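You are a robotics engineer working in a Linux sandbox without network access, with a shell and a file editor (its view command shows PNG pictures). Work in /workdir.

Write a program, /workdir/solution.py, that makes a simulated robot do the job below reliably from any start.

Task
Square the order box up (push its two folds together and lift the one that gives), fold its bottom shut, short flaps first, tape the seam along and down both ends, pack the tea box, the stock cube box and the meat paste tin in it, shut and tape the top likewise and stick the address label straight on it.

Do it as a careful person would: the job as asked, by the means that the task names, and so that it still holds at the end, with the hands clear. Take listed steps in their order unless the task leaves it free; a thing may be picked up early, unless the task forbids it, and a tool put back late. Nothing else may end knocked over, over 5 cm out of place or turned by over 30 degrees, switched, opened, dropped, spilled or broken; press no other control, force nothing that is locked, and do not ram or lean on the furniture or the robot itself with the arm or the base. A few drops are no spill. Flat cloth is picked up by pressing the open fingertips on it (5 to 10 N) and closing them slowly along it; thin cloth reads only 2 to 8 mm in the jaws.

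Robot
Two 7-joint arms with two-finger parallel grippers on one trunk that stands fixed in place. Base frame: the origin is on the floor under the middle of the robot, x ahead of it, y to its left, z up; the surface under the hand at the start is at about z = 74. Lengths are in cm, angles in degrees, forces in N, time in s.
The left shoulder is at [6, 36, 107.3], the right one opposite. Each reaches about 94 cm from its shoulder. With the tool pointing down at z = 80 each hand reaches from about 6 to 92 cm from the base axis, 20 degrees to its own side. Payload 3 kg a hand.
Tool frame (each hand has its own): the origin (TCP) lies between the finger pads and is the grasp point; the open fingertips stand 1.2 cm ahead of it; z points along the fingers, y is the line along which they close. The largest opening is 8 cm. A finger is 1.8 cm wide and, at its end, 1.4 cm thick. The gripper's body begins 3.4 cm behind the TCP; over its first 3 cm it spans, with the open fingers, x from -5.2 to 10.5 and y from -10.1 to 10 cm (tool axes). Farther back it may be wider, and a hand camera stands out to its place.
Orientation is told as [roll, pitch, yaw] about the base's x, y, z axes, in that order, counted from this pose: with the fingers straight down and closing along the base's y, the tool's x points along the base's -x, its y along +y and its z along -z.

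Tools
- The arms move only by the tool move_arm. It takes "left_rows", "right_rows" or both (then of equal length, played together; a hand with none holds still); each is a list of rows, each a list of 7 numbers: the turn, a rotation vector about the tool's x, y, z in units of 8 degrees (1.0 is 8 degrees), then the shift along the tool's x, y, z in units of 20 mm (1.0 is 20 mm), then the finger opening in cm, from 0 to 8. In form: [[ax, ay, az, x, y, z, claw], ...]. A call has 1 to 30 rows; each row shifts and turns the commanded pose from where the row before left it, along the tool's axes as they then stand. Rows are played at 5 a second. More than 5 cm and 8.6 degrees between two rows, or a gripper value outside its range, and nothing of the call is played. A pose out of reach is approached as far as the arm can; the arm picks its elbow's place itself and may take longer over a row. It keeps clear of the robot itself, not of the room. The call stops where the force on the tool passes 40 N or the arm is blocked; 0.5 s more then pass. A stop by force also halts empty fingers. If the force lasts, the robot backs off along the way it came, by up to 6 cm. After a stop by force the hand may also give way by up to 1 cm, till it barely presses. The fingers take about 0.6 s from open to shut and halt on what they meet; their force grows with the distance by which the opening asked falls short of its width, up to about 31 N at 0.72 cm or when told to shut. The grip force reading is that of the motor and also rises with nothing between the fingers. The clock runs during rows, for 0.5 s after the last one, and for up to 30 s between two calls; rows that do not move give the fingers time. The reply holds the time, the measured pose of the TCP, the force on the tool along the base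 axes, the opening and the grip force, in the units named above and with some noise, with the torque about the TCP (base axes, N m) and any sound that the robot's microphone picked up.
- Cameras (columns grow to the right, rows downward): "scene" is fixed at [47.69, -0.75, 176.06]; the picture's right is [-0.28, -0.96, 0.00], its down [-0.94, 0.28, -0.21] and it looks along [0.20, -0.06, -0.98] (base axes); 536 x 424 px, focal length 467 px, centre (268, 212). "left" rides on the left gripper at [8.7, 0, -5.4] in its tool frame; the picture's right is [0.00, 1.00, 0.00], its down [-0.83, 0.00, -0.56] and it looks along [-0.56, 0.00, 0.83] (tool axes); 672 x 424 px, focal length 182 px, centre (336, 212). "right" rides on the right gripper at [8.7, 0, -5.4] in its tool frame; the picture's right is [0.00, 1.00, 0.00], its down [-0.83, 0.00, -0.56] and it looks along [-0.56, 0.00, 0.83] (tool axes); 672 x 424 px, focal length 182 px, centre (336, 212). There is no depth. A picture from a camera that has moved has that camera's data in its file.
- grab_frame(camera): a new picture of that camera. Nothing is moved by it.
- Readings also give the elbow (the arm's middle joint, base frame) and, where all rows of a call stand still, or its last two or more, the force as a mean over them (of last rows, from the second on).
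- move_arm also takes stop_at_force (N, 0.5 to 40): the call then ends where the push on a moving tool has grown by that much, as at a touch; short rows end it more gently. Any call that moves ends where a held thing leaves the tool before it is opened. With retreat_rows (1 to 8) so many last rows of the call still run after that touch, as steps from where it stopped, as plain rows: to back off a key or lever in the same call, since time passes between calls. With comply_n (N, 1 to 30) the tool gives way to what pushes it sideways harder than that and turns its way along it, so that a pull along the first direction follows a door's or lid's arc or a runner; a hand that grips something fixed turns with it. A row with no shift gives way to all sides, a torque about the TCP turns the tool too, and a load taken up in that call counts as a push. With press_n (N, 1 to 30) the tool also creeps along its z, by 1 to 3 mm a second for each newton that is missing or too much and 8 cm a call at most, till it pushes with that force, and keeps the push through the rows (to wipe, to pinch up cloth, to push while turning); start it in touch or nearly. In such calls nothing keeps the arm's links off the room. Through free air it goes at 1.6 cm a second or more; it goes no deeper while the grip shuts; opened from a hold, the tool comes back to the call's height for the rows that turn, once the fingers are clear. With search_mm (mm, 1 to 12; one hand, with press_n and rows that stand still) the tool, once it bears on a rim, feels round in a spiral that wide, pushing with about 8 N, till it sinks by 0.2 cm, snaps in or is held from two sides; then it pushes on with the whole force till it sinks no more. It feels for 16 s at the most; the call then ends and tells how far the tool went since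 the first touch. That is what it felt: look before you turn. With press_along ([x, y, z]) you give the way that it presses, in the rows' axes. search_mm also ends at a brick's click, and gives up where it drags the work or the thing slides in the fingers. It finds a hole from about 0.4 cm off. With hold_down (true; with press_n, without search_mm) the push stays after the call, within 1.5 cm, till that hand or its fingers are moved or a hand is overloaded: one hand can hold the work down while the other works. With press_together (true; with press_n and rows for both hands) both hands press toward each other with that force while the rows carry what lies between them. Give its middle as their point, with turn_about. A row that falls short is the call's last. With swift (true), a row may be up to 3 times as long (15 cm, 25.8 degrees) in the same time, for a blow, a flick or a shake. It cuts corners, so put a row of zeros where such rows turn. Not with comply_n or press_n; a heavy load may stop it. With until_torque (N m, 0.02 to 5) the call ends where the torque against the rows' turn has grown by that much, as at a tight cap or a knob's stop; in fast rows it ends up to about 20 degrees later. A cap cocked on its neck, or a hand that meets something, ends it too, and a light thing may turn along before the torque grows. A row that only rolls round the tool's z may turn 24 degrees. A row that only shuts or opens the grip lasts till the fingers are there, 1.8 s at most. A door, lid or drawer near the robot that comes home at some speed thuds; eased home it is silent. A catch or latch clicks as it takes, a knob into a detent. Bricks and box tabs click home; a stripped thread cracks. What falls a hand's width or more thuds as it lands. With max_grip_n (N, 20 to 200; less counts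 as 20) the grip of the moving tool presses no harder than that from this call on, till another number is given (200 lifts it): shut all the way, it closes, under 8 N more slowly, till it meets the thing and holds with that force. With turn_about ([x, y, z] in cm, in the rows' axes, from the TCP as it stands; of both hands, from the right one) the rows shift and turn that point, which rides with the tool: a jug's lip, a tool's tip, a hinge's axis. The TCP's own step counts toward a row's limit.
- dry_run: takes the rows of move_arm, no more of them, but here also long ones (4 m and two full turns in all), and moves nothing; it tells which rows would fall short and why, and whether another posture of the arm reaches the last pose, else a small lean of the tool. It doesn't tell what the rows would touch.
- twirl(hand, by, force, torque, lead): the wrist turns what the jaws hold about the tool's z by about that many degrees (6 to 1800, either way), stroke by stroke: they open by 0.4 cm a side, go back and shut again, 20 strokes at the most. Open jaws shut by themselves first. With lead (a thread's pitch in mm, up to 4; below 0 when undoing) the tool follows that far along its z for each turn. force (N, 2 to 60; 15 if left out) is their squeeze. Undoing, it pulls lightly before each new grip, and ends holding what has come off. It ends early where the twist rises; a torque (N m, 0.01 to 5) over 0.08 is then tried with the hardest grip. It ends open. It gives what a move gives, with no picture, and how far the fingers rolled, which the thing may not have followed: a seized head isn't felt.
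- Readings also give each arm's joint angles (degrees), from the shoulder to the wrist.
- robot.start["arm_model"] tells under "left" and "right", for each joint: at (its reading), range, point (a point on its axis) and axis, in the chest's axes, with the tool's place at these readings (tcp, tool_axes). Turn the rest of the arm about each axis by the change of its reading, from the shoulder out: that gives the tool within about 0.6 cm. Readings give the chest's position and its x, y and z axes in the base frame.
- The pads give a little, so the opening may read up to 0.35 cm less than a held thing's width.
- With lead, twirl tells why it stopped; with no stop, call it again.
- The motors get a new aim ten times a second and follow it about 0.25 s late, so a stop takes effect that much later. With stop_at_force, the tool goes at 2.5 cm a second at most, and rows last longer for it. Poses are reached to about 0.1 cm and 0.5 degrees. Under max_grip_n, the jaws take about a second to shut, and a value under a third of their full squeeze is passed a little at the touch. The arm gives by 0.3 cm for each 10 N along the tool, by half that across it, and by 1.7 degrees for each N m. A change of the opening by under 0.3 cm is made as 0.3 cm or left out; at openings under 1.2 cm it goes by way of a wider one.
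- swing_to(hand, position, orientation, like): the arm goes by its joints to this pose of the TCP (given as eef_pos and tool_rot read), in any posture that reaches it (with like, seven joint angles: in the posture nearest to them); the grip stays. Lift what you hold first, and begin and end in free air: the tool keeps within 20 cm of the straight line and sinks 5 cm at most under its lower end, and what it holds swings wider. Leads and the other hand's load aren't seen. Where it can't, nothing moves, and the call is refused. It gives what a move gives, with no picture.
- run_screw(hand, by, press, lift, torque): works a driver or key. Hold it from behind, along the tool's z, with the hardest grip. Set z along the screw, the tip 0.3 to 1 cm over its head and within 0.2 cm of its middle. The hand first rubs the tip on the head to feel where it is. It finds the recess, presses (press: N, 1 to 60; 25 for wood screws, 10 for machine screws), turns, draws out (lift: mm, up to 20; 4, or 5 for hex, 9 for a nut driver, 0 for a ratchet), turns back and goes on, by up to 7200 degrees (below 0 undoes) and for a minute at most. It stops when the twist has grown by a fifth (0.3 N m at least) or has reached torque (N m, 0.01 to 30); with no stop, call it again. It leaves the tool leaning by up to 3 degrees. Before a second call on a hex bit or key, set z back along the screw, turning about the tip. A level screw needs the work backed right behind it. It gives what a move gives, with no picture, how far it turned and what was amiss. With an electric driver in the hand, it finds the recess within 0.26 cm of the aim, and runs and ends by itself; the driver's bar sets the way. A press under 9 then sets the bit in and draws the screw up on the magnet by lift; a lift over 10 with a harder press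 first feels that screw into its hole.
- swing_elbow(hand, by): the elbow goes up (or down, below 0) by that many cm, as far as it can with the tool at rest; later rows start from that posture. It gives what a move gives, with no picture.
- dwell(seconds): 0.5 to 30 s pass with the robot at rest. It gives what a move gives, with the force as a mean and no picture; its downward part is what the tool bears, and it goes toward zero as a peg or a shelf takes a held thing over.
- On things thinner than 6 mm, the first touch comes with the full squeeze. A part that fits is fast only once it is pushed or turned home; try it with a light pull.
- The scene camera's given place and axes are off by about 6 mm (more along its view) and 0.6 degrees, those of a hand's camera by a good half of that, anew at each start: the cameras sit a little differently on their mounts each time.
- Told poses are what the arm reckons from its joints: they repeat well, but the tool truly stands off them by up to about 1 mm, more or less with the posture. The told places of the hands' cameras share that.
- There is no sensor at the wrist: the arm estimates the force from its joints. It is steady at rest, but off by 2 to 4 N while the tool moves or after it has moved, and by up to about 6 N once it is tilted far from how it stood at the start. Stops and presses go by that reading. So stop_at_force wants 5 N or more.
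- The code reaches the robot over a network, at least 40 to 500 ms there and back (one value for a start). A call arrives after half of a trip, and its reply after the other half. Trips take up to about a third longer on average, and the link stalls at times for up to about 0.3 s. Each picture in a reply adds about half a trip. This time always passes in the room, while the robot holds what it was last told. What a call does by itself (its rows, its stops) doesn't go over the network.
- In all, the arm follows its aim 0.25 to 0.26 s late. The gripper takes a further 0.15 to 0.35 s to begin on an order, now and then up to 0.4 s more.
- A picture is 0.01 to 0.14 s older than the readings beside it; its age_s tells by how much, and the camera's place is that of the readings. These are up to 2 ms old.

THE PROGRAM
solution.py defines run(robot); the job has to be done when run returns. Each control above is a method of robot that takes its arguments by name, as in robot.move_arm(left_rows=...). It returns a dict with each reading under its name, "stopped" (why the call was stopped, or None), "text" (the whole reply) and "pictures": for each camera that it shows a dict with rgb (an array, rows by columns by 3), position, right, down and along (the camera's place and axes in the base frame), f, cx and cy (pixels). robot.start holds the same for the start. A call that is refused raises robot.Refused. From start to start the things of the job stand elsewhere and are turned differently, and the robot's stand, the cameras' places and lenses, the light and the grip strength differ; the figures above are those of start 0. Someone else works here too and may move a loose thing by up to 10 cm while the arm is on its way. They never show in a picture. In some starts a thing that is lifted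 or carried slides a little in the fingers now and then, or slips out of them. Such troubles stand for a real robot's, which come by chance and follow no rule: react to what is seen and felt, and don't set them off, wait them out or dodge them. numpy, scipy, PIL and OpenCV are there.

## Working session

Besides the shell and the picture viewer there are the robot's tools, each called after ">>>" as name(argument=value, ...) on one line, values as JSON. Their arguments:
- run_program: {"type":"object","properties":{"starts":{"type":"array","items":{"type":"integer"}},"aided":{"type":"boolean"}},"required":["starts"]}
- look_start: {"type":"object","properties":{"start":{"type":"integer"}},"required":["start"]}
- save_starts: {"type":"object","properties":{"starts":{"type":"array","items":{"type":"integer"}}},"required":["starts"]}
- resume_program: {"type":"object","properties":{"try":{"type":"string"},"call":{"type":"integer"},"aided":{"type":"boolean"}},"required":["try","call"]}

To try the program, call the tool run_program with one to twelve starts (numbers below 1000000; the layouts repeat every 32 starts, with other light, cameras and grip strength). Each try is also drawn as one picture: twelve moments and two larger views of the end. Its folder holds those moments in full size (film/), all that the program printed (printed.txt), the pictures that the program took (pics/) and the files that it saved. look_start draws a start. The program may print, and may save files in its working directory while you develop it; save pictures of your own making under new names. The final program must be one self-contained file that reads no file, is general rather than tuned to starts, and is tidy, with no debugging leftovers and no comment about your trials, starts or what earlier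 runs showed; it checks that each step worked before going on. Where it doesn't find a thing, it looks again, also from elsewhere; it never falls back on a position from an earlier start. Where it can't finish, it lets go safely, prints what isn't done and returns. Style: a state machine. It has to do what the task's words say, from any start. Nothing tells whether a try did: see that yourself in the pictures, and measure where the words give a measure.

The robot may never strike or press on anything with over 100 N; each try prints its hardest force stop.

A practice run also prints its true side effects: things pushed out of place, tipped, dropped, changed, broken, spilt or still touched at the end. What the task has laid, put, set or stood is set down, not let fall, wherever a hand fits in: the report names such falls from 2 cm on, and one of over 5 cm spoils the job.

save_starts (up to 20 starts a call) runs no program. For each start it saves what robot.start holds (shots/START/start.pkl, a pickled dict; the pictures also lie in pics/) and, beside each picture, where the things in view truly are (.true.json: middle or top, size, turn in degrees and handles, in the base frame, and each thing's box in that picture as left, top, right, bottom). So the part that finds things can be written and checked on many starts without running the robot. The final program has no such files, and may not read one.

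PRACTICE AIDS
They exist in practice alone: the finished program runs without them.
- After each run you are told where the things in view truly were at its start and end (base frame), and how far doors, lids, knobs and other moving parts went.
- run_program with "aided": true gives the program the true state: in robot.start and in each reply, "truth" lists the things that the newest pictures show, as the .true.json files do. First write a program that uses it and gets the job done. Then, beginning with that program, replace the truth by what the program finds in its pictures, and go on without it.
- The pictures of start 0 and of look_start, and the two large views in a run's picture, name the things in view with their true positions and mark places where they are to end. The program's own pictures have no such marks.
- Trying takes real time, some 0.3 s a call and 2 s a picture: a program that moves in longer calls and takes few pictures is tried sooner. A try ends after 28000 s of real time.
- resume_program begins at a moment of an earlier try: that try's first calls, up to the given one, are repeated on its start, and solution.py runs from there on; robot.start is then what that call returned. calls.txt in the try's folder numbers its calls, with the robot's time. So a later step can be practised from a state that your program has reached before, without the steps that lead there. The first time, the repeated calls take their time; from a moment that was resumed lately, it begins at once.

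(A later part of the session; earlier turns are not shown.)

View /workdir/v/fin141.png

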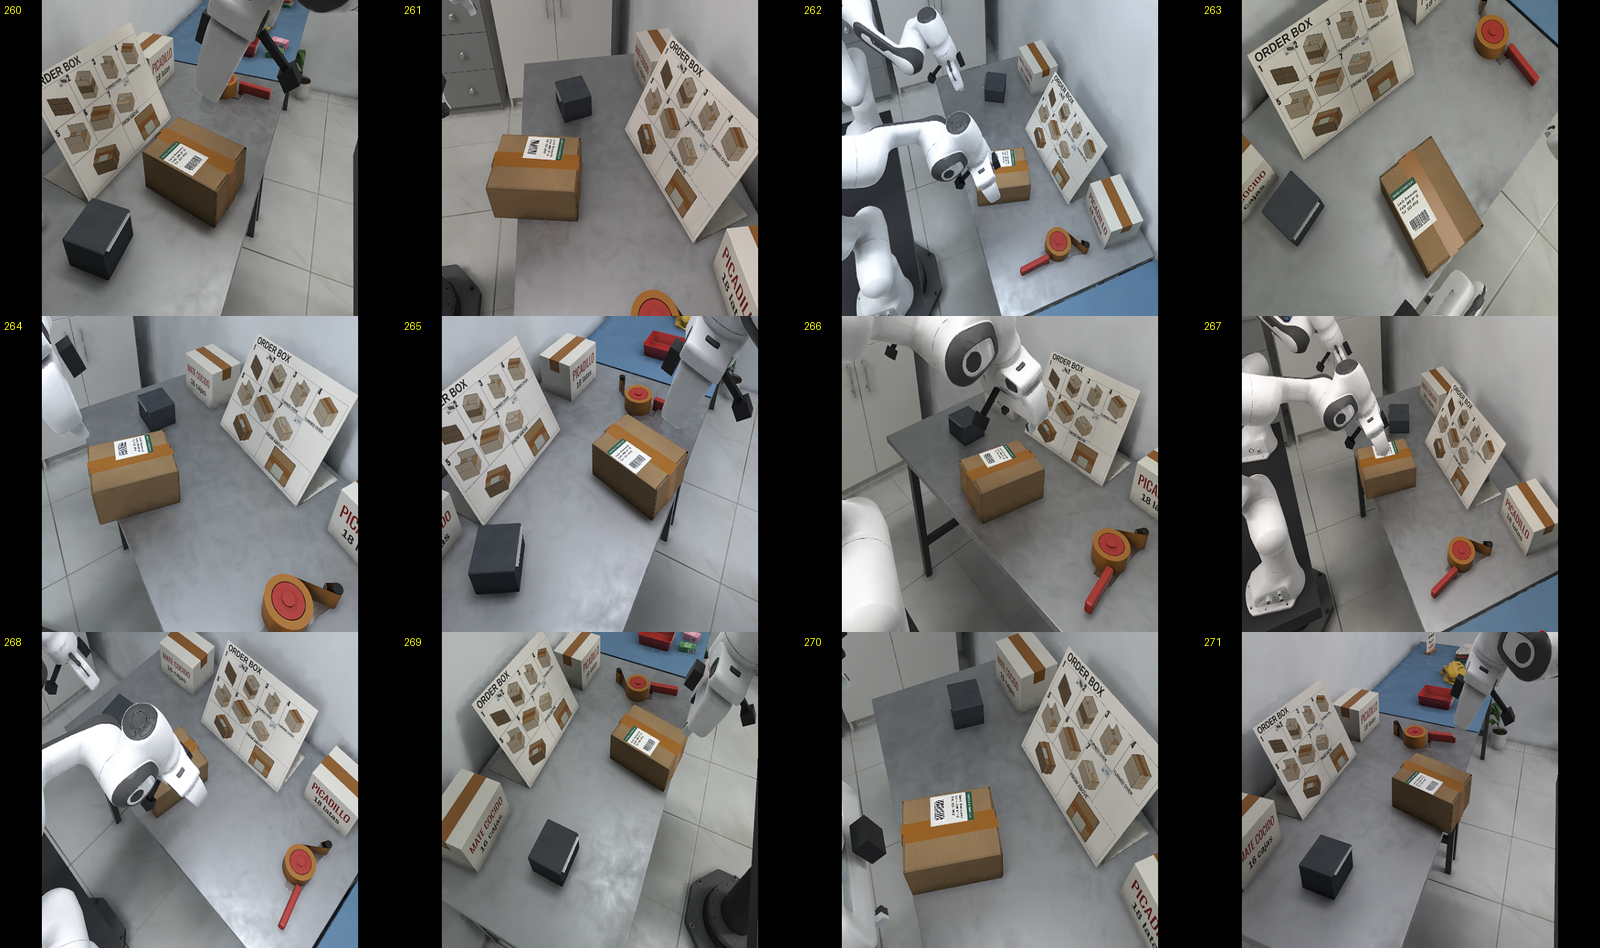

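View /workdir/v/ver141.png

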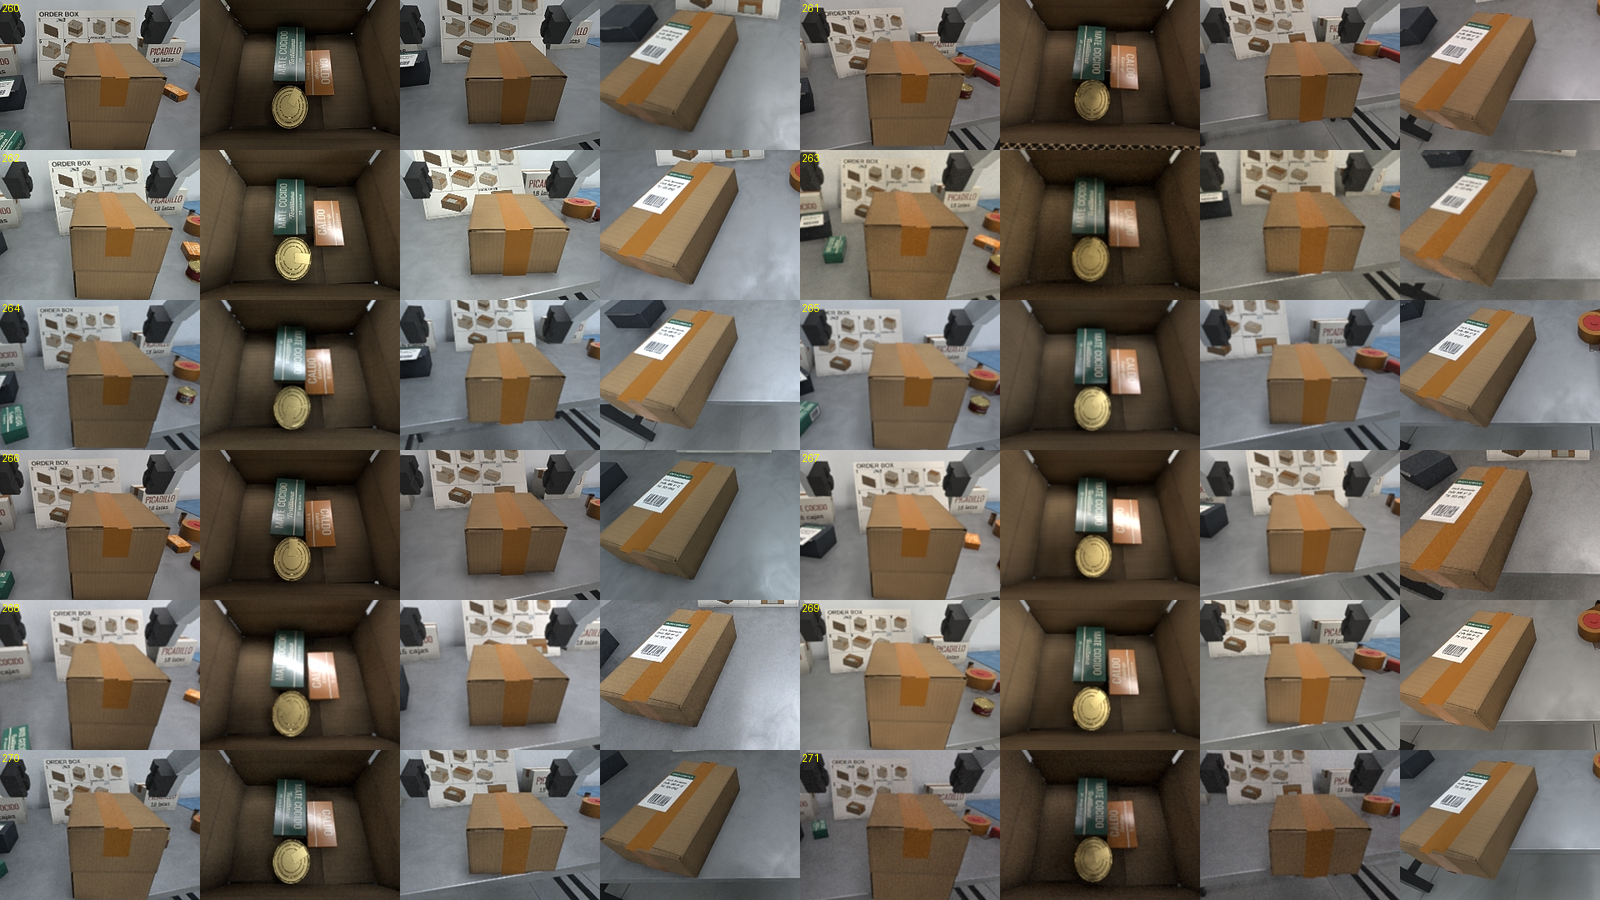

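>>> run_program(starts=[272,273,274,275,276,277,278,279,280,281])

```text
start 272: the program ran to its end; ended at 834 s after 467 calls; force stops 0; side effects: none; picture: runs/142_start272/film.png
truly, at the start (base frame, cm): order box middle [70.5, -13.4, 74.2], turned -75.0 degrees; tea box middle [56.9, 13.1, 76.0], turned 18.0 degrees; order box inside top [66.2, -14.5, 82.8], turned -75.0 degrees; stock cube box middle [50.0, -26.9, 75.4], turned -180.0 degrees; meat paste tin middle [51.2, -36.1, 75.9], turned -24.0 degrees; address label middle [79.9, 16.4, 81.5], turned -90.0 degrees; label feeder middle [82.5, 16.4, 77.7], turned -90.0 degrees; order box back bottom flap middle [65.8, -32.2, 75.2], turned to 0.0 degrees (shut 90.0, open 0.0); order box right bottom flap middle [67.0, -35.5, 74.5], turned to -0.0 degrees (shut 90.0, open 0.0); order box front bottom flap middle [61.5, -15.8, 74.2], turned to 0.0 degrees (shut 90.0, open 0.0); order box left wall middle [69.6, -10.0, 74.9], turned to 2.0 degrees (shut 90.0, open 0.0); order box left top flap middle [78.3, -7.7, 74.9], turned to 0.0 degrees (shut 90.0, open 0.0); order box back wall middle [74.8, -29.8, 75.2], turned to 178.0 degrees (shut 90.0, open 0.0); order box left bottom flap middle [60.9, -12.3, 74.9], turned to 0.0 degrees (shut 90.0, open 0.0); order box right wall middle [75.7, -33.3, 74.5], turned to 2.0 degrees (shut 90.0, open 0.0); red tape gun middle [71.7, -57.3, 76.9], turned -2.0 degrees
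truly, at the end (base frame, cm): order box middle [59.8, -16.7, 79.2], turned 170.0 degrees; address label middle [62.9, -3.9, 84.5], turned -101.0 degrees; order box front top flap middle [60.6, -12.4, 84.3], turned to 90.1 degrees (shut 90.0, open 0.0); order box back top flap middle [61.4, -3.7, 84.3], turned to 90.3 degrees (shut 90.0, open 0.0); order box right top flap middle [53.3, -6.6, 83.8], turned to 92.0 degrees (shut 90.0, open 0.0); order box back wall middle [62.2, 0.5, 79.2], turned to 92.3 degrees (shut 90.0, open 0.0); order box right wall middle [49.0, -6.0, 79.2], turned to 87.7 degrees (shut 90.0, open 0.0); order box left top flap middle [68.7, -9.6, 83.7], turned to 93.0 degrees (shut 90.0, open 0.0)
truly, parts that move: order box back bottom flap turns from 90 (shut) to 0 (open) degrees: 0 at the start, -1 to 90.5 on the way, 90 at the end; order box right bottom flap turns from 90 (shut) to 0 (open) degrees: -0 at the start, -0 to 167.9 on the way, 89.7 at the end; order box front bottom flap turns from 90 (shut) to 0 (open) degrees: 0 at the start, -1 to 90.5 on the way, 90 at the end; order box left wall turns from 90 (shut) to 0 (open) degrees: 2 at the start, 2 to 132.6 on the way, 87.7 at the end; order box left top flap turns from 90 (shut) to 0 (open) degrees: 0 at the start, 0 to 161.2 on the way, 93 at the end; order box back wall turns from 90 (shut) to 0 (open) degrees: 178 at the start, 47.4 to 178 on the way, 92.3 at the end; order box left bottom flap turns from 90 (shut) to 0 (open) degrees: 0 at the start, 0 to 156.3 on the way, 89.7 at the end; order box right wall turns from 90 (shut) to 0 (open) degrees: 2 at the start, 2 to 132.6 on the way, 87.7 at the end
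The order is packed, taped and labelled.

start 273: the program ran to its end; ended at 851 s after 466 calls; force stops 0; side effects: none; picture: runs/142_start273/film.png
truly, at the start (base frame, cm): order box middle [61.9, -13.7, 74.2], turned -94.0 degrees; tea box middle [59.7, 13.9, 76.0], turned -125.0 degrees; order box inside top [57.4, -13.4, 82.8], turned -94.0 degrees; stock cube box middle [63.9, -46.6, 75.4], turned 10.0 degrees; meat paste tin middle [81.0, -43.0, 75.9], turned 9.0 degrees; address label middle [78.4, 15.5, 81.5], turned -109.0 degrees; label feeder middle [80.9, 14.6, 77.7], turned -109.0 degrees; order box left bottom flap middle [53.2, -9.6, 74.9], turned to 0.0 degrees (shut 90.0, open 0.0); order box left wall middle [62.1, -10.2, 74.9], turned to 2.0 degrees (shut 90.0, open 0.0); order box front bottom flap middle [52.5, -13.0, 74.2], turned to 0.0 degrees (shut 90.0, open 0.0); order box left top flap middle [71.1, -10.8, 74.9], turned to 0.0 degrees (shut 90.0, open 0.0); order box front top flap middle [71.3, -14.3, 74.2], turned to 0.0 degrees (shut 90.0, open 0.0); red tape gun middle [64.4, -64.8, 76.9], turned 17.0 degrees
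truly, at the end (base frame, cm): order box middle [59.2, -17.8, 79.2], turned 171.0 degrees; address label middle [61.5, -4.7, 84.5], turned -99.0 degrees; order box back top flap middle [60.6, -4.8, 84.3], turned to 90.3 degrees (shut 90.0, open 0.0); order box front top flap middle [59.9, -13.5, 84.3], turned to 90.2 degrees (shut 90.0, open 0.0); order box right top flap middle [52.5, -7.8, 83.9], turned to 90.1 degrees (shut 90.0, open 0.0); order box back wall middle [61.3, -0.5, 79.2], turned to 92.2 degrees (shut 90.0, open 0.0); order box right wall middle [48.2, -7.2, 79.2], turned to 87.8 degrees (shut 90.0, open 0.0); order box left top flap middle [68.0, -10.5, 83.5], turned to 95.1 degrees (shut 90.0, open 0.0)
truly, parts that move: order box left bottom flap turns from 90 (shut) to 0 (open) degrees: 0 at the start, 0 to 164.9 on the way, 89.7 at the end; order box left wall turns from 90 (shut) to 0 (open) degrees: 2 at the start, 2 to 132.8 on the way, 87.8 at the end; order box front bottom flap turns from 90 (shut) to 0 (open) degrees: 0 at the start, -0.2 to 90.5 on the way, 90 at the end; order box left top flap turns from 90 (shut) to 0 (open) degrees: 0 at the start, 0 to 165.8 on the way, 95.1 at the end; order box front top flap turns from 90 (shut) to 0 (open) degrees: 0 at the start, -1.1 to 90.4 on the way, 90.2 at the end; order box back bottom flap turns from 90 (shut) to 0 (open) degrees: 0 at the start, 0 to 90.4 on the way, 90 at the end; order box right bottom flap turns from 90 (shut) to 0 (open) degrees: -0 at the start, -0 to 161 on the way, 89.9 at the end; order box back wall turns from 90 (shut) to 0 (open) degrees: 178 at the start, 47.2 to 178 on the way, 92.2 at the end
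The order is packed, taped and labelled.

start 274: the program ran to its end; ended at 789 s after 447 calls; force stops 0; side effects: none; picture: runs/142_start274/film.png
truly, at the start (base frame, cm): order box middle [67.3, -2.3, 74.2], turned -85.0 degrees; tea box middle [66.0, 17.2, 76.0], turned 7.0 degrees; order box inside top [62.8, -2.7, 82.8], turned -85.0 degrees; stock cube box middle [79.9, -35.3, 75.4], turned -53.0 degrees; meat paste tin middle [66.6, -34.3, 75.9], turned 91.0 degrees; address label middle [88.0, 28.7, 81.5], turned -122.0 degrees; order box left wall middle [67.0, 1.2, 74.9], turned to 2.0 degrees (shut 90.0, open 0.0); order box left top flap middle [75.9, 2.0, 74.9], turned to 0.0 degrees (shut 90.0, open 0.0); order box left bottom flap middle [58.0, 0.4, 74.9], turned to 0.0 degrees (shut 90.0, open 0.0); order box back bottom flap middle [59.5, -20.1, 75.2], turned to 0.0 degrees (shut 90.0, open 0.0); label feeder middle [90.2, 27.4, 77.7], turned -122.0 degrees; order box front top flap middle [76.6, -1.5, 74.2], turned to 0.0 degrees (shut 90.0, open 0.0); order box front bottom flap middle [57.9, -3.1, 74.2], turned to 0.0 degrees (shut 90.0, open 0.0); order box back wall middle [68.8, -19.2, 75.2], turned to 178.0 degrees (shut 90.0, open 0.0); order box back top flap middle [78.1, -18.4, 75.2], turned to 0.0 degrees (shut 90.0, open 0.0); red tape gun middle [76.0, -54.5, 76.9], turned 21.0 degrees
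truly, at the end (base frame, cm): order box middle [60.3, -15.5, 79.2], turned 174.0 degrees; address label middle [62.1, -2.5, 84.5], turned -96.0 degrees; order box back top flap middle [61.1, -2.4, 84.3], turned to 90.3 degrees (shut 90.0, open 0.0); order box front top flap middle [60.8, -11.2, 84.3], turned to 90.1 degrees (shut 90.0, open 0.0); order box right top flap middle [53.1, -5.8, 83.9], turned to 90.0 degrees (shut 90.0, open 0.0); order box back wall middle [61.6, 1.9, 79.2], turned to 92.2 degrees (shut 90.0, open 0.0); order box right wall middle [48.8, -5.5, 79.2], turned to 87.8 degrees (shut 90.0, open 0.0)
truly, parts that move: order box left wall turns from 90 (shut) to 0 (open) degrees: 2 at the start, 2 to 132.6 on the way, 87.8 at the end; order box left top flap turns from 90 (shut) to 0 (open) degrees: 0 at the start, 0 to 159.5 on the way, 91.6 at the end; order box left bottom flap turns from 90 (shut) to 0 (open) degrees: 0 at the start, 0 to 156.5 on the way, 89.7 at the end; order box back bottom flap turns from 90 (shut) to 0 (open) degrees: 0 at the start, -1.5 to 90.4 on the way, 90 at the end; order box front top flap turns from 90 (shut) to 0 (open) degrees: 0 at the start, -0.8 to 90.3 on the way, 90.1 at the end; order box front bottom flap turns from 90 (shut) to 0 (open) degrees: 0 at the start, -1.5 to 90.3 on the way, 90 at the end; order box back wall turns from 90 (shut) to 0 (open) degrees: 178 at the start, 47.4 to 178 on the way, 92.2 at the end; order box back top flap turns from 90 (shut) to 0 (open) degrees: 0 at the start, -0.4 to 90.3 on the way, 90.3 at the end
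The order is packed, taped and labelled.

start 275: the program ran to its end; ended at 935 s after 470 calls; force stops 0; side effects: none; picture: runs/142_start275/film.png
truly, at the start (base frame, cm): tea box middle [65.8, 32.0, 76.0], turned -16.0 degrees; order box inside top [69.0, -0.5, 82.8], turned -90.0 degrees; stock cube box middle [78.8, -35.5, 75.4], turned 12.0 degrees; meat paste tin middle [66.6, -35.4, 75.9], turned -43.0 degrees; address label middle [79.5, 28.0, 81.5], turned -90.0 degrees; order box back bottom flap middle [64.1, -17.5, 75.2], turned to 0.0 degrees (shut 90.0, open 0.0); order box right bottom flap middle [64.5, -21.0, 74.5], turned to -0.0 degrees (shut 90.0, open 0.0); order box left bottom flap middle [64.5, 3.0, 74.9], turned to 0.0 degrees (shut 90.0, open 0.0); order box back wall middle [73.5, -17.5, 75.2], turned to 178.0 degrees (shut 90.0, open 0.0); order box right wall middle [73.5, -21.1, 74.5], turned to 2.0 degrees (shut 90.0, open 0.0); label feeder middle [82.1, 28.0, 77.7], turned -90.0 degrees; order box left wall middle [73.5, 3.0, 74.9], turned to 2.0 degrees (shut 90.0, open 0.0); order box front bottom flap middle [64.1, -0.5, 74.2], turned to 0.0 degrees (shut 90.0, open 0.0); order box right top flap middle [82.5, -21.0, 74.5], turned to -0.0 degrees (shut 90.0, open 0.0); order box back top flap middle [82.9, -17.5, 75.2], turned to 0.0 degrees (shut 90.0, open 0.0); order box left top flap middle [82.5, 3.0, 74.9], turned to 0.0 degrees (shut 90.0, open 0.0)
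truly, at the end (base frame, cm): order box middle [61.5, -16.6, 79.2], turned 168.0 degrees; address label middle [64.4, -4.2, 84.5], turned -103.0 degrees; order box right top flap middle [55.3, -6.3, 83.8], turned to 91.7 degrees (shut 90.0, open 0.0); order box front top flap middle [62.4, -12.4, 84.3], turned to 90.2 degrees (shut 90.0, open 0.0); order box back top flap middle [63.5, -3.7, 84.3], turned to 90.3 degrees (shut 90.0, open 0.0); order box right wall middle [51.0, -5.5, 79.2], turned to 87.8 degrees (shut 90.0, open 0.0); order box back wall middle [64.4, 0.5, 79.2], turned to 92.2 degrees (shut 90.0, open 0.0); order box left top flap middle [70.6, -9.8, 83.6], turned to 94.4 degrees (shut 90.0, open 0.0)
truly, parts that move: order box back bottom flap turns from 90 (shut) to 0 (open) degrees: 0 at the start, -1.5 to 90.3 on the way, 90 at the end; order box right bottom flap turns from 90 (shut) to 0 (open) degrees: -0 at the start, -0 to 172 on the way, 89.7 at the end; order box left bottom flap turns from 90 (shut) to 0 (open) degrees: 0 at the start, 0 to 146.5 on the way, 89.7 at the end; order box back wall turns from 90 (shut) to 0 (open) degrees: 178 at the start, 47.4 to 178 on the way, 92.2 at the end; order box right wall turns from 90 (shut) to 0 (open) degrees: 2 at the start, 2 to 132.6 on the way, 87.8 at the end; order box left wall turns from 90 (shut) to 0 (open) degrees: 2 at the start, 2 to 132.6 on the way, 87.8 at the end; order box front bottom flap turns from 90 (shut) to 0 (open) degrees: 0 at the start, -1.5 to 90.3 on the way, 90 at the end; order box right top flap turns from 90 (shut) to 0 (open) degrees: -0 at the start, -0.5 to 158 on the way, 91.7 at the end
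The order is packed, taped and labelled.

start 276: the program ran to its end; ended at 929 s after 479 calls; force stops 0; side effects: none; picture: runs/142_start276/film.png
truly, at the start (base frame, cm): order box middle [66.1, -11.3, 74.2], turned -80.0 degrees; tea box middle [58.2, 12.9, 76.0], turned 69.0 degrees; order box inside top [61.7, -12.1, 82.8], turned -80.0 degrees; stock cube box middle [57.3, -46.6, 75.4], turned -10.0 degrees; meat paste tin middle [49.5, -31.1, 75.9], turned 5.0 degrees; address label middle [77.5, 19.0, 81.5], turned -105.0 degrees; order box back bottom flap middle [59.7, -29.6, 75.2], turned to 0.0 degrees (shut 90.0, open 0.0); order box right bottom flap middle [60.7, -33.0, 74.5], turned to -0.0 degrees (shut 90.0, open 0.0); label feeder middle [80.1, 18.3, 77.7], turned -105.0 degrees; order box left bottom flap middle [56.6, -9.4, 74.9], turned to 0.0 degrees (shut 90.0, open 0.0); order box left wall middle [65.5, -7.9, 74.9], turned to 2.0 degrees (shut 90.0, open 0.0); order box front bottom flap middle [56.8, -12.9, 74.2], turned to 0.0 degrees (shut 90.0, open 0.0); order box back wall middle [69.0, -28.1, 75.2], turned to 178.0 degrees (shut 90.0, open 0.0); order box right wall middle [69.6, -31.5, 74.5], turned to 2.0 degrees (shut 90.0, open 0.0); order box left top flap middle [74.4, -6.3, 74.9], turned to 0.0 degrees (shut 90.0, open 0.0); order box front top flap middle [75.3, -9.7, 74.2], turned to 0.0 degrees (shut 90.0, open 0.0)
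truly, at the end (base frame, cm): order box middle [59.5, -17.2, 79.2], turned 171.0 degrees; address label middle [62.0, -4.2, 84.5], turned -99.0 degrees; order box front top flap middle [60.1, -12.9, 84.3], turned to 90.1 degrees (shut 90.0, open 0.0); order box back top flap middle [61.2, -4.2, 84.3], turned to 90.2 degrees (shut 90.0, open 0.0); order box right top flap middle [52.9, -7.3, 83.9], turned to 90.0 degrees (shut 90.0, open 0.0); order box back wall middle [61.8, 0.0, 79.2], turned to 91.2 degrees (shut 90.0, open 0.0); order box right wall middle [48.6, -6.7, 79.2], turned to 88.8 degrees (shut 90.0, open 0.0); order box left top flap middle [68.5, -9.9, 83.2], turned to 99.1 degrees (shut 90.0, open 0.0)
truly, parts that move: order box back bottom flap turns from 90 (shut) to 0 (open) degrees: 0 at the start, 0 to 90.4 on the way, 90 at the end; order box right bottom flap turns from 90 (shut) to 0 (open) degrees: -0 at the start, -0 to 158 on the way, 89.7 at the end; order box left bottom flap turns from 90 (shut) to 0 (open) degrees: 0 at the start, 0 to 165.2 on the way, 89.7 at the end; order box left wall turns from 90 (shut) to 0 (open) degrees: 2 at the start, 2 to 132.4 on the way, 88.8 at the end; order box front bottom flap turns from 90 (shut) to 0 (open) degrees: 0 at the start, 0 to 90.4 on the way, 90 at the end; order box back wall turns from 90 (shut) to 0 (open) degrees: 178 at the start, 47.6 to 178 on the way, 91.2 at the end; order box right wall turns from 90 (shut) to 0 (open) degrees: 2 at the start, 2 to 132.4 on the way, 88.8 at the end; order box left top flap turns from 90 (shut) to 0 (open) degrees: 0 at the start, 0 to 172 on the way, 99.1 at the end
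pack: stopped in row 9 (left hand): the held thing left the tool; the commanded pose is now the measured one
The order is packed, taped and labelled.

start 277: the program ran to its end; ended at 880 s after 505 calls; force stops 0; side effects: none; picture: runs/142_start277/film.png
truly, at the start (base frame, cm): order box middle [68.5, 4.5, 74.2], turned -90.0 degrees; tea box middle [59.8, 36.5, 76.0], turned -26.0 degrees; order box inside top [64.0, 4.5, 82.8], turned -90.0 degrees; stock cube box middle [64.4, -29.2, 75.4], turned 14.0 degrees; meat paste tin middle [53.5, -30.8, 75.9], turned 51.0 degrees; address label middle [74.5, 33.0, 81.5], turned -90.0 degrees; order box right bottom flap middle [59.5, -16.0, 74.5], turned to -0.0 degrees (shut 90.0, open 0.0); order box back bottom flap middle [59.1, -12.5, 75.2], turned to 0.0 degrees (shut 90.0, open 0.0); label feeder middle [77.1, 33.0, 77.7], turned -90.0 degrees; order box left bottom flap middle [59.5, 8.0, 74.9], turned to 0.0 degrees (shut 90.0, open 0.0); order box back wall middle [68.5, -12.5, 75.2], turned to 178.0 degrees (shut 90.0, open 0.0); order box front bottom flap middle [59.1, 4.5, 74.2], turned to 0.0 degrees (shut 90.0, open 0.0); order box left wall middle [68.5, 8.0, 74.9], turned to 2.0 degrees (shut 90.0, open 0.0); red tape gun middle [71.9, -45.1, 76.9], turned 10.0 degrees; order box back top flap middle [77.9, -12.5, 75.2], turned to 0.0 degrees (shut 90.0, open 0.0); order box left top flap middle [77.5, 8.0, 74.9], turned to 0.0 degrees (shut 90.0, open 0.0)
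truly, at the end (base frame, cm): order box middle [59.7, -16.1, 79.2], turned 170.0 degrees; address label middle [62.5, -3.4, 84.5], turned -102.0 degrees; order box front top flap middle [60.5, -11.9, 84.3], turned to 90.1 degrees (shut 90.0, open 0.0); order box right top flap middle [53.3, -6.1, 83.9], turned to 90.0 degrees (shut 90.0, open 0.0); order box back top flap middle [61.7, -3.2, 84.3], turned to 90.2 degrees (shut 90.0, open 0.0); order box back wall middle [62.4, 1.0, 79.2], turned to 91.3 degrees (shut 90.0, open 0.0); order box right wall middle [49.1, -5.4, 79.2], turned to 88.7 degrees (shut 90.0, open 0.0)
truly, parts that move: order box right bottom flap turns from 90 (shut) to 0 (open) degrees: -0 at the start, -0 to 166.2 on the way, 89.7 at the end; order box back bottom flap turns from 90 (shut) to 0 (open) degrees: 0 at the start, 0 to 90.4 on the way, 90 at the end; order box left bottom flap turns from 90 (shut) to 0 (open) degrees: 0 at the start, 0 to 159.7 on the way, 89.7 at the end; order box back wall turns from 90 (shut) to 0 (open) degrees: 178 at the start, 46.9 to 178 on the way, 91.3 at the end; order box front bottom flap turns from 90 (shut) to 0 (open) degrees: 0 at the start, -0.3 to 90.4 on the way, 90 at the end; order box left wall turns from 90 (shut) to 0 (open) degrees: 2 at the start, 2 to 133.1 on the way, 88.7 at the end; order box back top flap turns from 90 (shut) to 0 (open) degrees: 0 at the start, -0.1 to 90.3 on the way, 90.2 at the end; order box left top flap turns from 90 (shut) to 0 (open) degrees: 0 at the start, 0 to 172 on the way, 98.6 at the end
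The order is packed, taped and labelled.

start 278: the program ran to its end; ended at 904 s after 481 calls; force stops 0; side effects: none; picture: runs/142_start278/film.png
truly, at the start (base frame, cm): order box middle [64.9, -0.5, 74.2], turned -84.0 degrees; tea box middle [77.6, 18.7, 76.0], turned -174.0 degrees; order box inside top [60.5, -1.0, 82.8], turned -84.0 degrees; stock cube box middle [62.9, -37.6, 75.4], turned 0.0 degrees; meat paste tin middle [79.0, -36.0, 75.9], turned 77.0 degrees; address label middle [66.9, 31.7, 81.5], turned -61.0 degrees; label feeder middle [69.2, 32.9, 77.7], turned -61.0 degrees; order box back bottom flap middle [57.4, -18.4, 75.2], turned to 0.0 degrees (shut 90.0, open 0.0); order box back wall middle [66.8, -17.3, 75.2], turned to 178.0 degrees (shut 90.0, open 0.0); order box back top flap middle [76.1, -16.3, 75.2], turned to 0.0 degrees (shut 90.0, open 0.0); order box left wall middle [64.5, 3.0, 74.9], turned to 2.0 degrees (shut 90.0, open 0.0); order box front bottom flap middle [55.6, -1.5, 74.2], turned to 0.0 degrees (shut 90.0, open 0.0); order box left bottom flap middle [55.6, 2.0, 74.9], turned to 0.0 degrees (shut 90.0, open 0.0); order box left top flap middle [73.4, 4.0, 74.9], turned to 0.0 degrees (shut 90.0, open 0.0); order box front top flap middle [74.2, 0.6, 74.2], turned to 0.0 degrees (shut 90.0, open 0.0); red tape gun middle [68.1, -52.8, 76.9], turned 19.0 degrees
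truly, at the end (base frame, cm): order box middle [58.6, -15.4, 79.2], turned 173.0 degrees; address label middle [60.7, -2.3, 84.6], turned -99.0 degrees; order box back top flap middle [59.7, -2.4, 84.3], turned to 90.3 degrees (shut 90.0, open 0.0); order box right top flap middle [51.7, -5.6, 83.9], turned to 90.4 degrees (shut 90.0, open 0.0); order box front top flap middle [59.2, -11.1, 84.3], turned to 90.1 degrees (shut 90.0, open 0.0); order box back wall middle [60.2, 1.9, 79.2], turned to 92.2 degrees (shut 90.0, open 0.0); order box right wall middle [47.4, -5.2, 79.2], turned to 87.8 degrees (shut 90.0, open 0.0); order box left top flap middle [67.2, -7.9, 83.7], turned to 92.8 degrees (shut 90.0, open 0.0); label feeder middle [69.2, 32.9, 77.7], turned -61.0 degrees
truly, parts that move: order box back bottom flap turns from 90 (shut) to 0 (open) degrees: 0 at the start, 0 to 90.3 on the way, 90 at the end; order box back wall turns from 90 (shut) to 0 (open) degrees: 178 at the start, 47.4 to 178 on the way, 92.2 at the end; order box back top flap turns from 90 (shut) to 0 (open) degrees: 0 at the start, 0 to 90.3 on the way, 90.3 at the end; order box left wall turns from 90 (shut) to 0 (open) degrees: 2 at the start, 2 to 132.6 on the way, 87.8 at the end; order box front bottom flap turns from 90 (shut) to 0 (open) degrees: 0 at the start, -0.3 to 90.4 on the way, 90 at the end; order box left bottom flap turns from 90 (shut) to 0 (open) degrees: 0 at the start, 0 to 164 on the way, 89.7 at the end; order box left top flap turns from 90 (shut) to 0 (open) degrees: 0 at the start, 0 to 160.6 on the way, 92.8 at the end; order box front top flap turns from 90 (shut) to 0 (open) degrees: 0 at the start, -0.7 to 90.3 on the way, 90.1 at the end
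The order is packed, taped and labelled.

start 279: the program ran to its end; ended at 848 s after 476 calls; force stops 0; side effects: none; picture: runs/142_start279/film.png
truly, at the start (base frame, cm): order box middle [66.3, -11.2, 74.2], turned -83.0 degrees; tea box middle [52.8, 8.9, 76.0], turned -30.0 degrees; order box inside top [61.9, -11.7, 82.8], turned -83.0 degrees; stock cube box middle [72.8, -45.7, 75.4], turned -82.0 degrees; meat paste tin middle [58.5, -48.6, 75.9], turned 9.0 degrees; address label middle [73.1, 10.4, 81.5], turned -57.0 degrees; order box back bottom flap middle [59.0, -29.2, 75.2], turned to 0.0 degrees (shut 90.0, open 0.0); label feeder middle [75.3, 11.8, 77.7], turned -57.0 degrees; order box back wall middle [68.3, -28.0, 75.2], turned to 178.0 degrees (shut 90.0, open 0.0); order box left bottom flap middle [56.9, -8.8, 74.9], turned to 0.0 degrees (shut 90.0, open 0.0); order box left wall middle [65.9, -7.7, 74.9], turned to 2.0 degrees (shut 90.0, open 0.0); order box back top flap middle [77.7, -26.9, 75.2], turned to 0.0 degrees (shut 90.0, open 0.0); order box front bottom flap middle [57.0, -12.3, 74.2], turned to 0.0 degrees (shut 90.0, open 0.0); order box left top flap middle [74.8, -6.6, 74.9], turned to 0.0 degrees (shut 90.0, open 0.0); red tape gun middle [67.6, -63.5, 76.9], turned 13.0 degrees; order box front top flap middle [75.6, -10.0, 74.2], turned to 0.0 degrees (shut 90.0, open 0.0)
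truly, at the end (base frame, cm): order box middle [64.1, -27.0, 79.2], turned 166.0 degrees; address label middle [68.3, -14.6, 84.5], turned -105.0 degrees; order box right top flap middle [58.4, -16.4, 83.9], turned to 90.7 degrees (shut 90.0, open 0.0); order box front top flap middle [65.2, -22.8, 84.3], turned to 90.2 degrees (shut 90.0, open 0.0); order box back top flap middle [66.7, -14.2, 84.3], turned to 90.3 degrees (shut 90.0, open 0.0); order box right wall middle [54.2, -15.5, 79.2], turned to 87.8 degrees (shut 90.0, open 0.0); order box back wall middle [67.8, -10.1, 79.2], turned to 92.2 degrees (shut 90.0, open 0.0); label feeder middle [75.3, 11.8, 77.7], turned -57.0 degrees
truly, parts that move: order box back bottom flap turns from 90 (shut) to 0 (open) degrees: 0 at the start, 0 to 90.4 on the way, 90 at the end; order box back wall turns from 90 (shut) to 0 (open) degrees: 178 at the start, 47.5 to 178 on the way, 92.2 at the end; order box left bottom flap turns from 90 (shut) to 0 (open) degrees: 0 at the start, 0 to 152.3 on the way, 89.7 at the end; order box left wall turns from 90 (shut) to 0 (open) degrees: 2 at the start, 2 to 132.5 on the way, 87.8 at the end; order box back top flap turns from 90 (shut) to 0 (open) degrees: 0 at the start, -0.2 to 90.3 on the way, 90.3 at the end; order box front bottom flap turns from 90 (shut) to 0 (open) degrees: 0 at the start, 0 to 90.3 on the way, 90 at the end; order box left top flap turns from 90 (shut) to 0 (open) degrees: 0 at the start, 0 to 165.2 on the way, 94.9 at the end; order box front top flap turns from 90 (shut) to 0 (open) degrees: 0 at the start, -1.1 to 90.4 on the way, 90.2 at the end
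The order is packed, taped and labelled.

start 280: the program ran to its end; ended at 1082 s after 535 calls; force stops 0; side effects: none; picture: runs/142_start280/film.png
truly, at the start (base frame, cm): order box middle [60.3, 5.6, 74.2], turned -78.0 degrees; tea box middle [53.5, 31.2, 76.0], turned 177.0 degrees; order box inside top [56.0, 4.7, 82.8], turned -78.0 degrees; stock cube box middle [59.9, -29.7, 75.4], turned -154.0 degrees; meat paste tin middle [50.8, -31.9, 75.9], turned -87.0 degrees; address label middle [67.9, 33.8, 81.5], turned -73.0 degrees; order box back wall middle [63.7, -11.1, 75.2], turned to 178.0 degrees (shut 90.0, open 0.0); order box back bottom flap middle [54.5, -13.0, 75.2], turned to 0.0 degrees (shut 90.0, open 0.0); order box back top flap middle [72.9, -9.2, 75.2], turned to 0.0 degrees (shut 90.0, open 0.0); label feeder middle [70.4, 34.5, 77.7], turned -73.0 degrees; order box left wall middle [59.6, 9.0, 74.9], turned to 2.0 degrees (shut 90.0, open 0.0); order box left top flap middle [68.4, 10.8, 74.9], turned to 0.0 degrees (shut 90.0, open 0.0); order box left bottom flap middle [50.8, 7.2, 74.9], turned to 0.0 degrees (shut 90.0, open 0.0); order box front bottom flap middle [51.1, 3.7, 74.2], turned to 0.0 degrees (shut 90.0, open 0.0); order box front top flap middle [69.5, 7.4, 74.2], turned to 0.0 degrees (shut 90.0, open 0.0); red tape gun middle [70.0, -49.1, 76.9], turned 26.0 degrees
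truly, at the end (base frame, cm): order box middle [59.5, -16.8, 79.2], turned 172.0 degrees; address label middle [62.4, -3.7, 84.5], turned -98.0 degrees; order box front top flap middle [60.1, -12.5, 84.3], turned to 90.1 degrees (shut 90.0, open 0.0); order box back top flap middle [61.0, -3.8, 84.3], turned to 90.3 degrees (shut 90.0, open 0.0); order box right top flap middle [52.8, -7.0, 83.9], turned to 90.0 degrees (shut 90.0, open 0.0); order box back wall middle [61.6, 0.4, 79.2], turned to 91.3 degrees (shut 90.0, open 0.0); order box right wall middle [48.5, -6.5, 79.2], turned to 88.7 degrees (shut 90.0, open 0.0); order box left top flap middle [68.4, -9.4, 83.3], turned to 98.2 degrees (shut 90.0, open 0.0)
truly, parts that move: order box back wall turns from 90 (shut) to 0 (open) degrees: 178 at the start, 47.1 to 178 on the way, 91.3 at the end; order box back bottom flap turns from 90 (shut) to 0 (open) degrees: 0 at the start, 0 to 90.5 on the way, 90 at the end; order box back top flap turns from 90 (shut) to 0 (open) degrees: 0 at the start, 0 to 90.3 on the way, 90.3 at the end; order box left wall turns from 90 (shut) to 0 (open) degrees: 2 at the start, 2 to 132.9 on the way, 88.7 at the end; order box left top flap turns from 90 (shut) to 0 (open) degrees: 0 at the start, 0 to 169.8 on the way, 98.2 at the end; order box left bottom flap turns from 90 (shut) to 0 (open) degrees: 0 at the start, 0 to 160.3 on the way, 89.7 at the end; order box front bottom flap turns from 90 (shut) to 0 (open) degrees: 0 at the start, -0.3 to 90.5 on the way, 90 at the end; order box front top flap turns from 90 (shut) to 0 (open) degrees: 0 at the start, -1 to 90.3 on the way, 90.1 at the end
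pack: the jaws missed the stock cube box
pack: stopped in row 4 (right hand): the held thing left the tool; the commanded pose is now the measured one
The order is packed, taped and labelled.

start 281: the program ran to its end; ended at 886 s after 487 calls; force stops 0; side effects: none; picture: runs/142_start281/film.png
truly, at the start (base frame, cm): order box middle [63.5, -5.5, 74.2], turned -90.0 degrees; tea box middle [66.8, 11.3, 76.0], turned 17.0 degrees; order box inside top [59.0, -5.5, 82.8], turned -90.0 degrees; stock cube box middle [72.1, -38.8, 75.4], turned 161.0 degrees; meat paste tin middle [54.5, -42.5, 75.9], turned -90.0 degrees; address label middle [69.5, 23.0, 81.5], turned -90.0 degrees; label feeder middle [72.1, 23.0, 77.7], turned -90.0 degrees; order box back bottom flap middle [54.1, -22.5, 75.2], turned to 0.0 degrees (shut 90.0, open 0.0); order box back wall middle [63.5, -22.5, 75.2], turned to 178.0 degrees (shut 90.0, open 0.0); order box left wall middle [63.5, -2.0, 74.9], turned to 2.0 degrees (shut 90.0, open 0.0); order box left top flap middle [72.5, -2.0, 74.9], turned to 0.0 degrees (shut 90.0, open 0.0); red tape gun middle [66.9, -55.1, 76.9], turned 10.0 degrees; order box left bottom flap middle [54.5, -2.0, 74.9], turned to 0.0 degrees (shut 90.0, open 0.0); order box front top flap middle [72.9, -5.5, 74.2], turned to 0.0 degrees (shut 90.0, open 0.0); order box back top flap middle [72.9, -22.5, 75.2], turned to 0.0 degrees (shut 90.0, open 0.0); order box front bottom flap middle [54.1, -5.5, 74.2], turned to 0.0 degrees (shut 90.0, open 0.0)
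truly, at the end (base frame, cm): order box middle [60.3, -15.9, 79.2], turned 171.0 degrees; address label middle [62.4, -3.0, 84.5], turned -100.0 degrees; order box right top flap middle [53.5, -6.0, 83.9], turned to 90.0 degrees (shut 90.0, open 0.0); order box back top flap middle [61.6, -2.9, 84.3], turned to 90.2 degrees (shut 90.0, open 0.0); order box front top flap middle [60.9, -11.7, 84.3], turned to 90.1 degrees (shut 90.0, open 0.0); order box back wall middle [62.2, 1.3, 79.2], turned to 92.2 degrees (shut 90.0, open 0.0); order box right wall middle [49.2, -5.5, 79.2], turned to 87.8 degrees (shut 90.0, open 0.0); label feeder middle [72.1, 23.0, 77.7], turned -90.0 degrees
truly, parts that move: order box back bottom flap turns from 90 (shut) to 0 (open) degrees: 0 at the start, 0 to 90.5 on the way, 90 at the end; order box back wall turns from 90 (shut) to 0 (open) degrees: 178 at the start, 47.6 to 178 on the way, 92.2 at the end; order box left wall turns from 90 (shut) to 0 (open) degrees: 2 at the start, 2 to 132.4 on the way, 87.8 at the end; order box left top flap turns from 90 (shut) to 0 (open) degrees: 0 at the start, 0 to 163.1 on the way, 94 at the end; order box left bottom flap turns from 90 (shut) to 0 (open) degrees: 0 at the start, 0 to 161.8 on the way, 89.7 at the end; order box front top flap turns from 90 (shut) to 0 (open) degrees: 0 at the start, -0.8 to 90.3 on the way, 90.1 at the end; order box back top flap turns from 90 (shut) to 0 (open) degrees: 0 at the start, -0.1 to 90.3 on the way, 90.2 at the end; order box front bottom flap turns from 90 (shut) to 0 (open) degrees: 0 at the start, -0.2 to 90.5 on the way, 90 at the end
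The order is packed, taped and labelled.
```

```bash
cd /workdir; cmp solution.py v/fallback_141.py && echo same; python ver.py 142
```

```text
same
```

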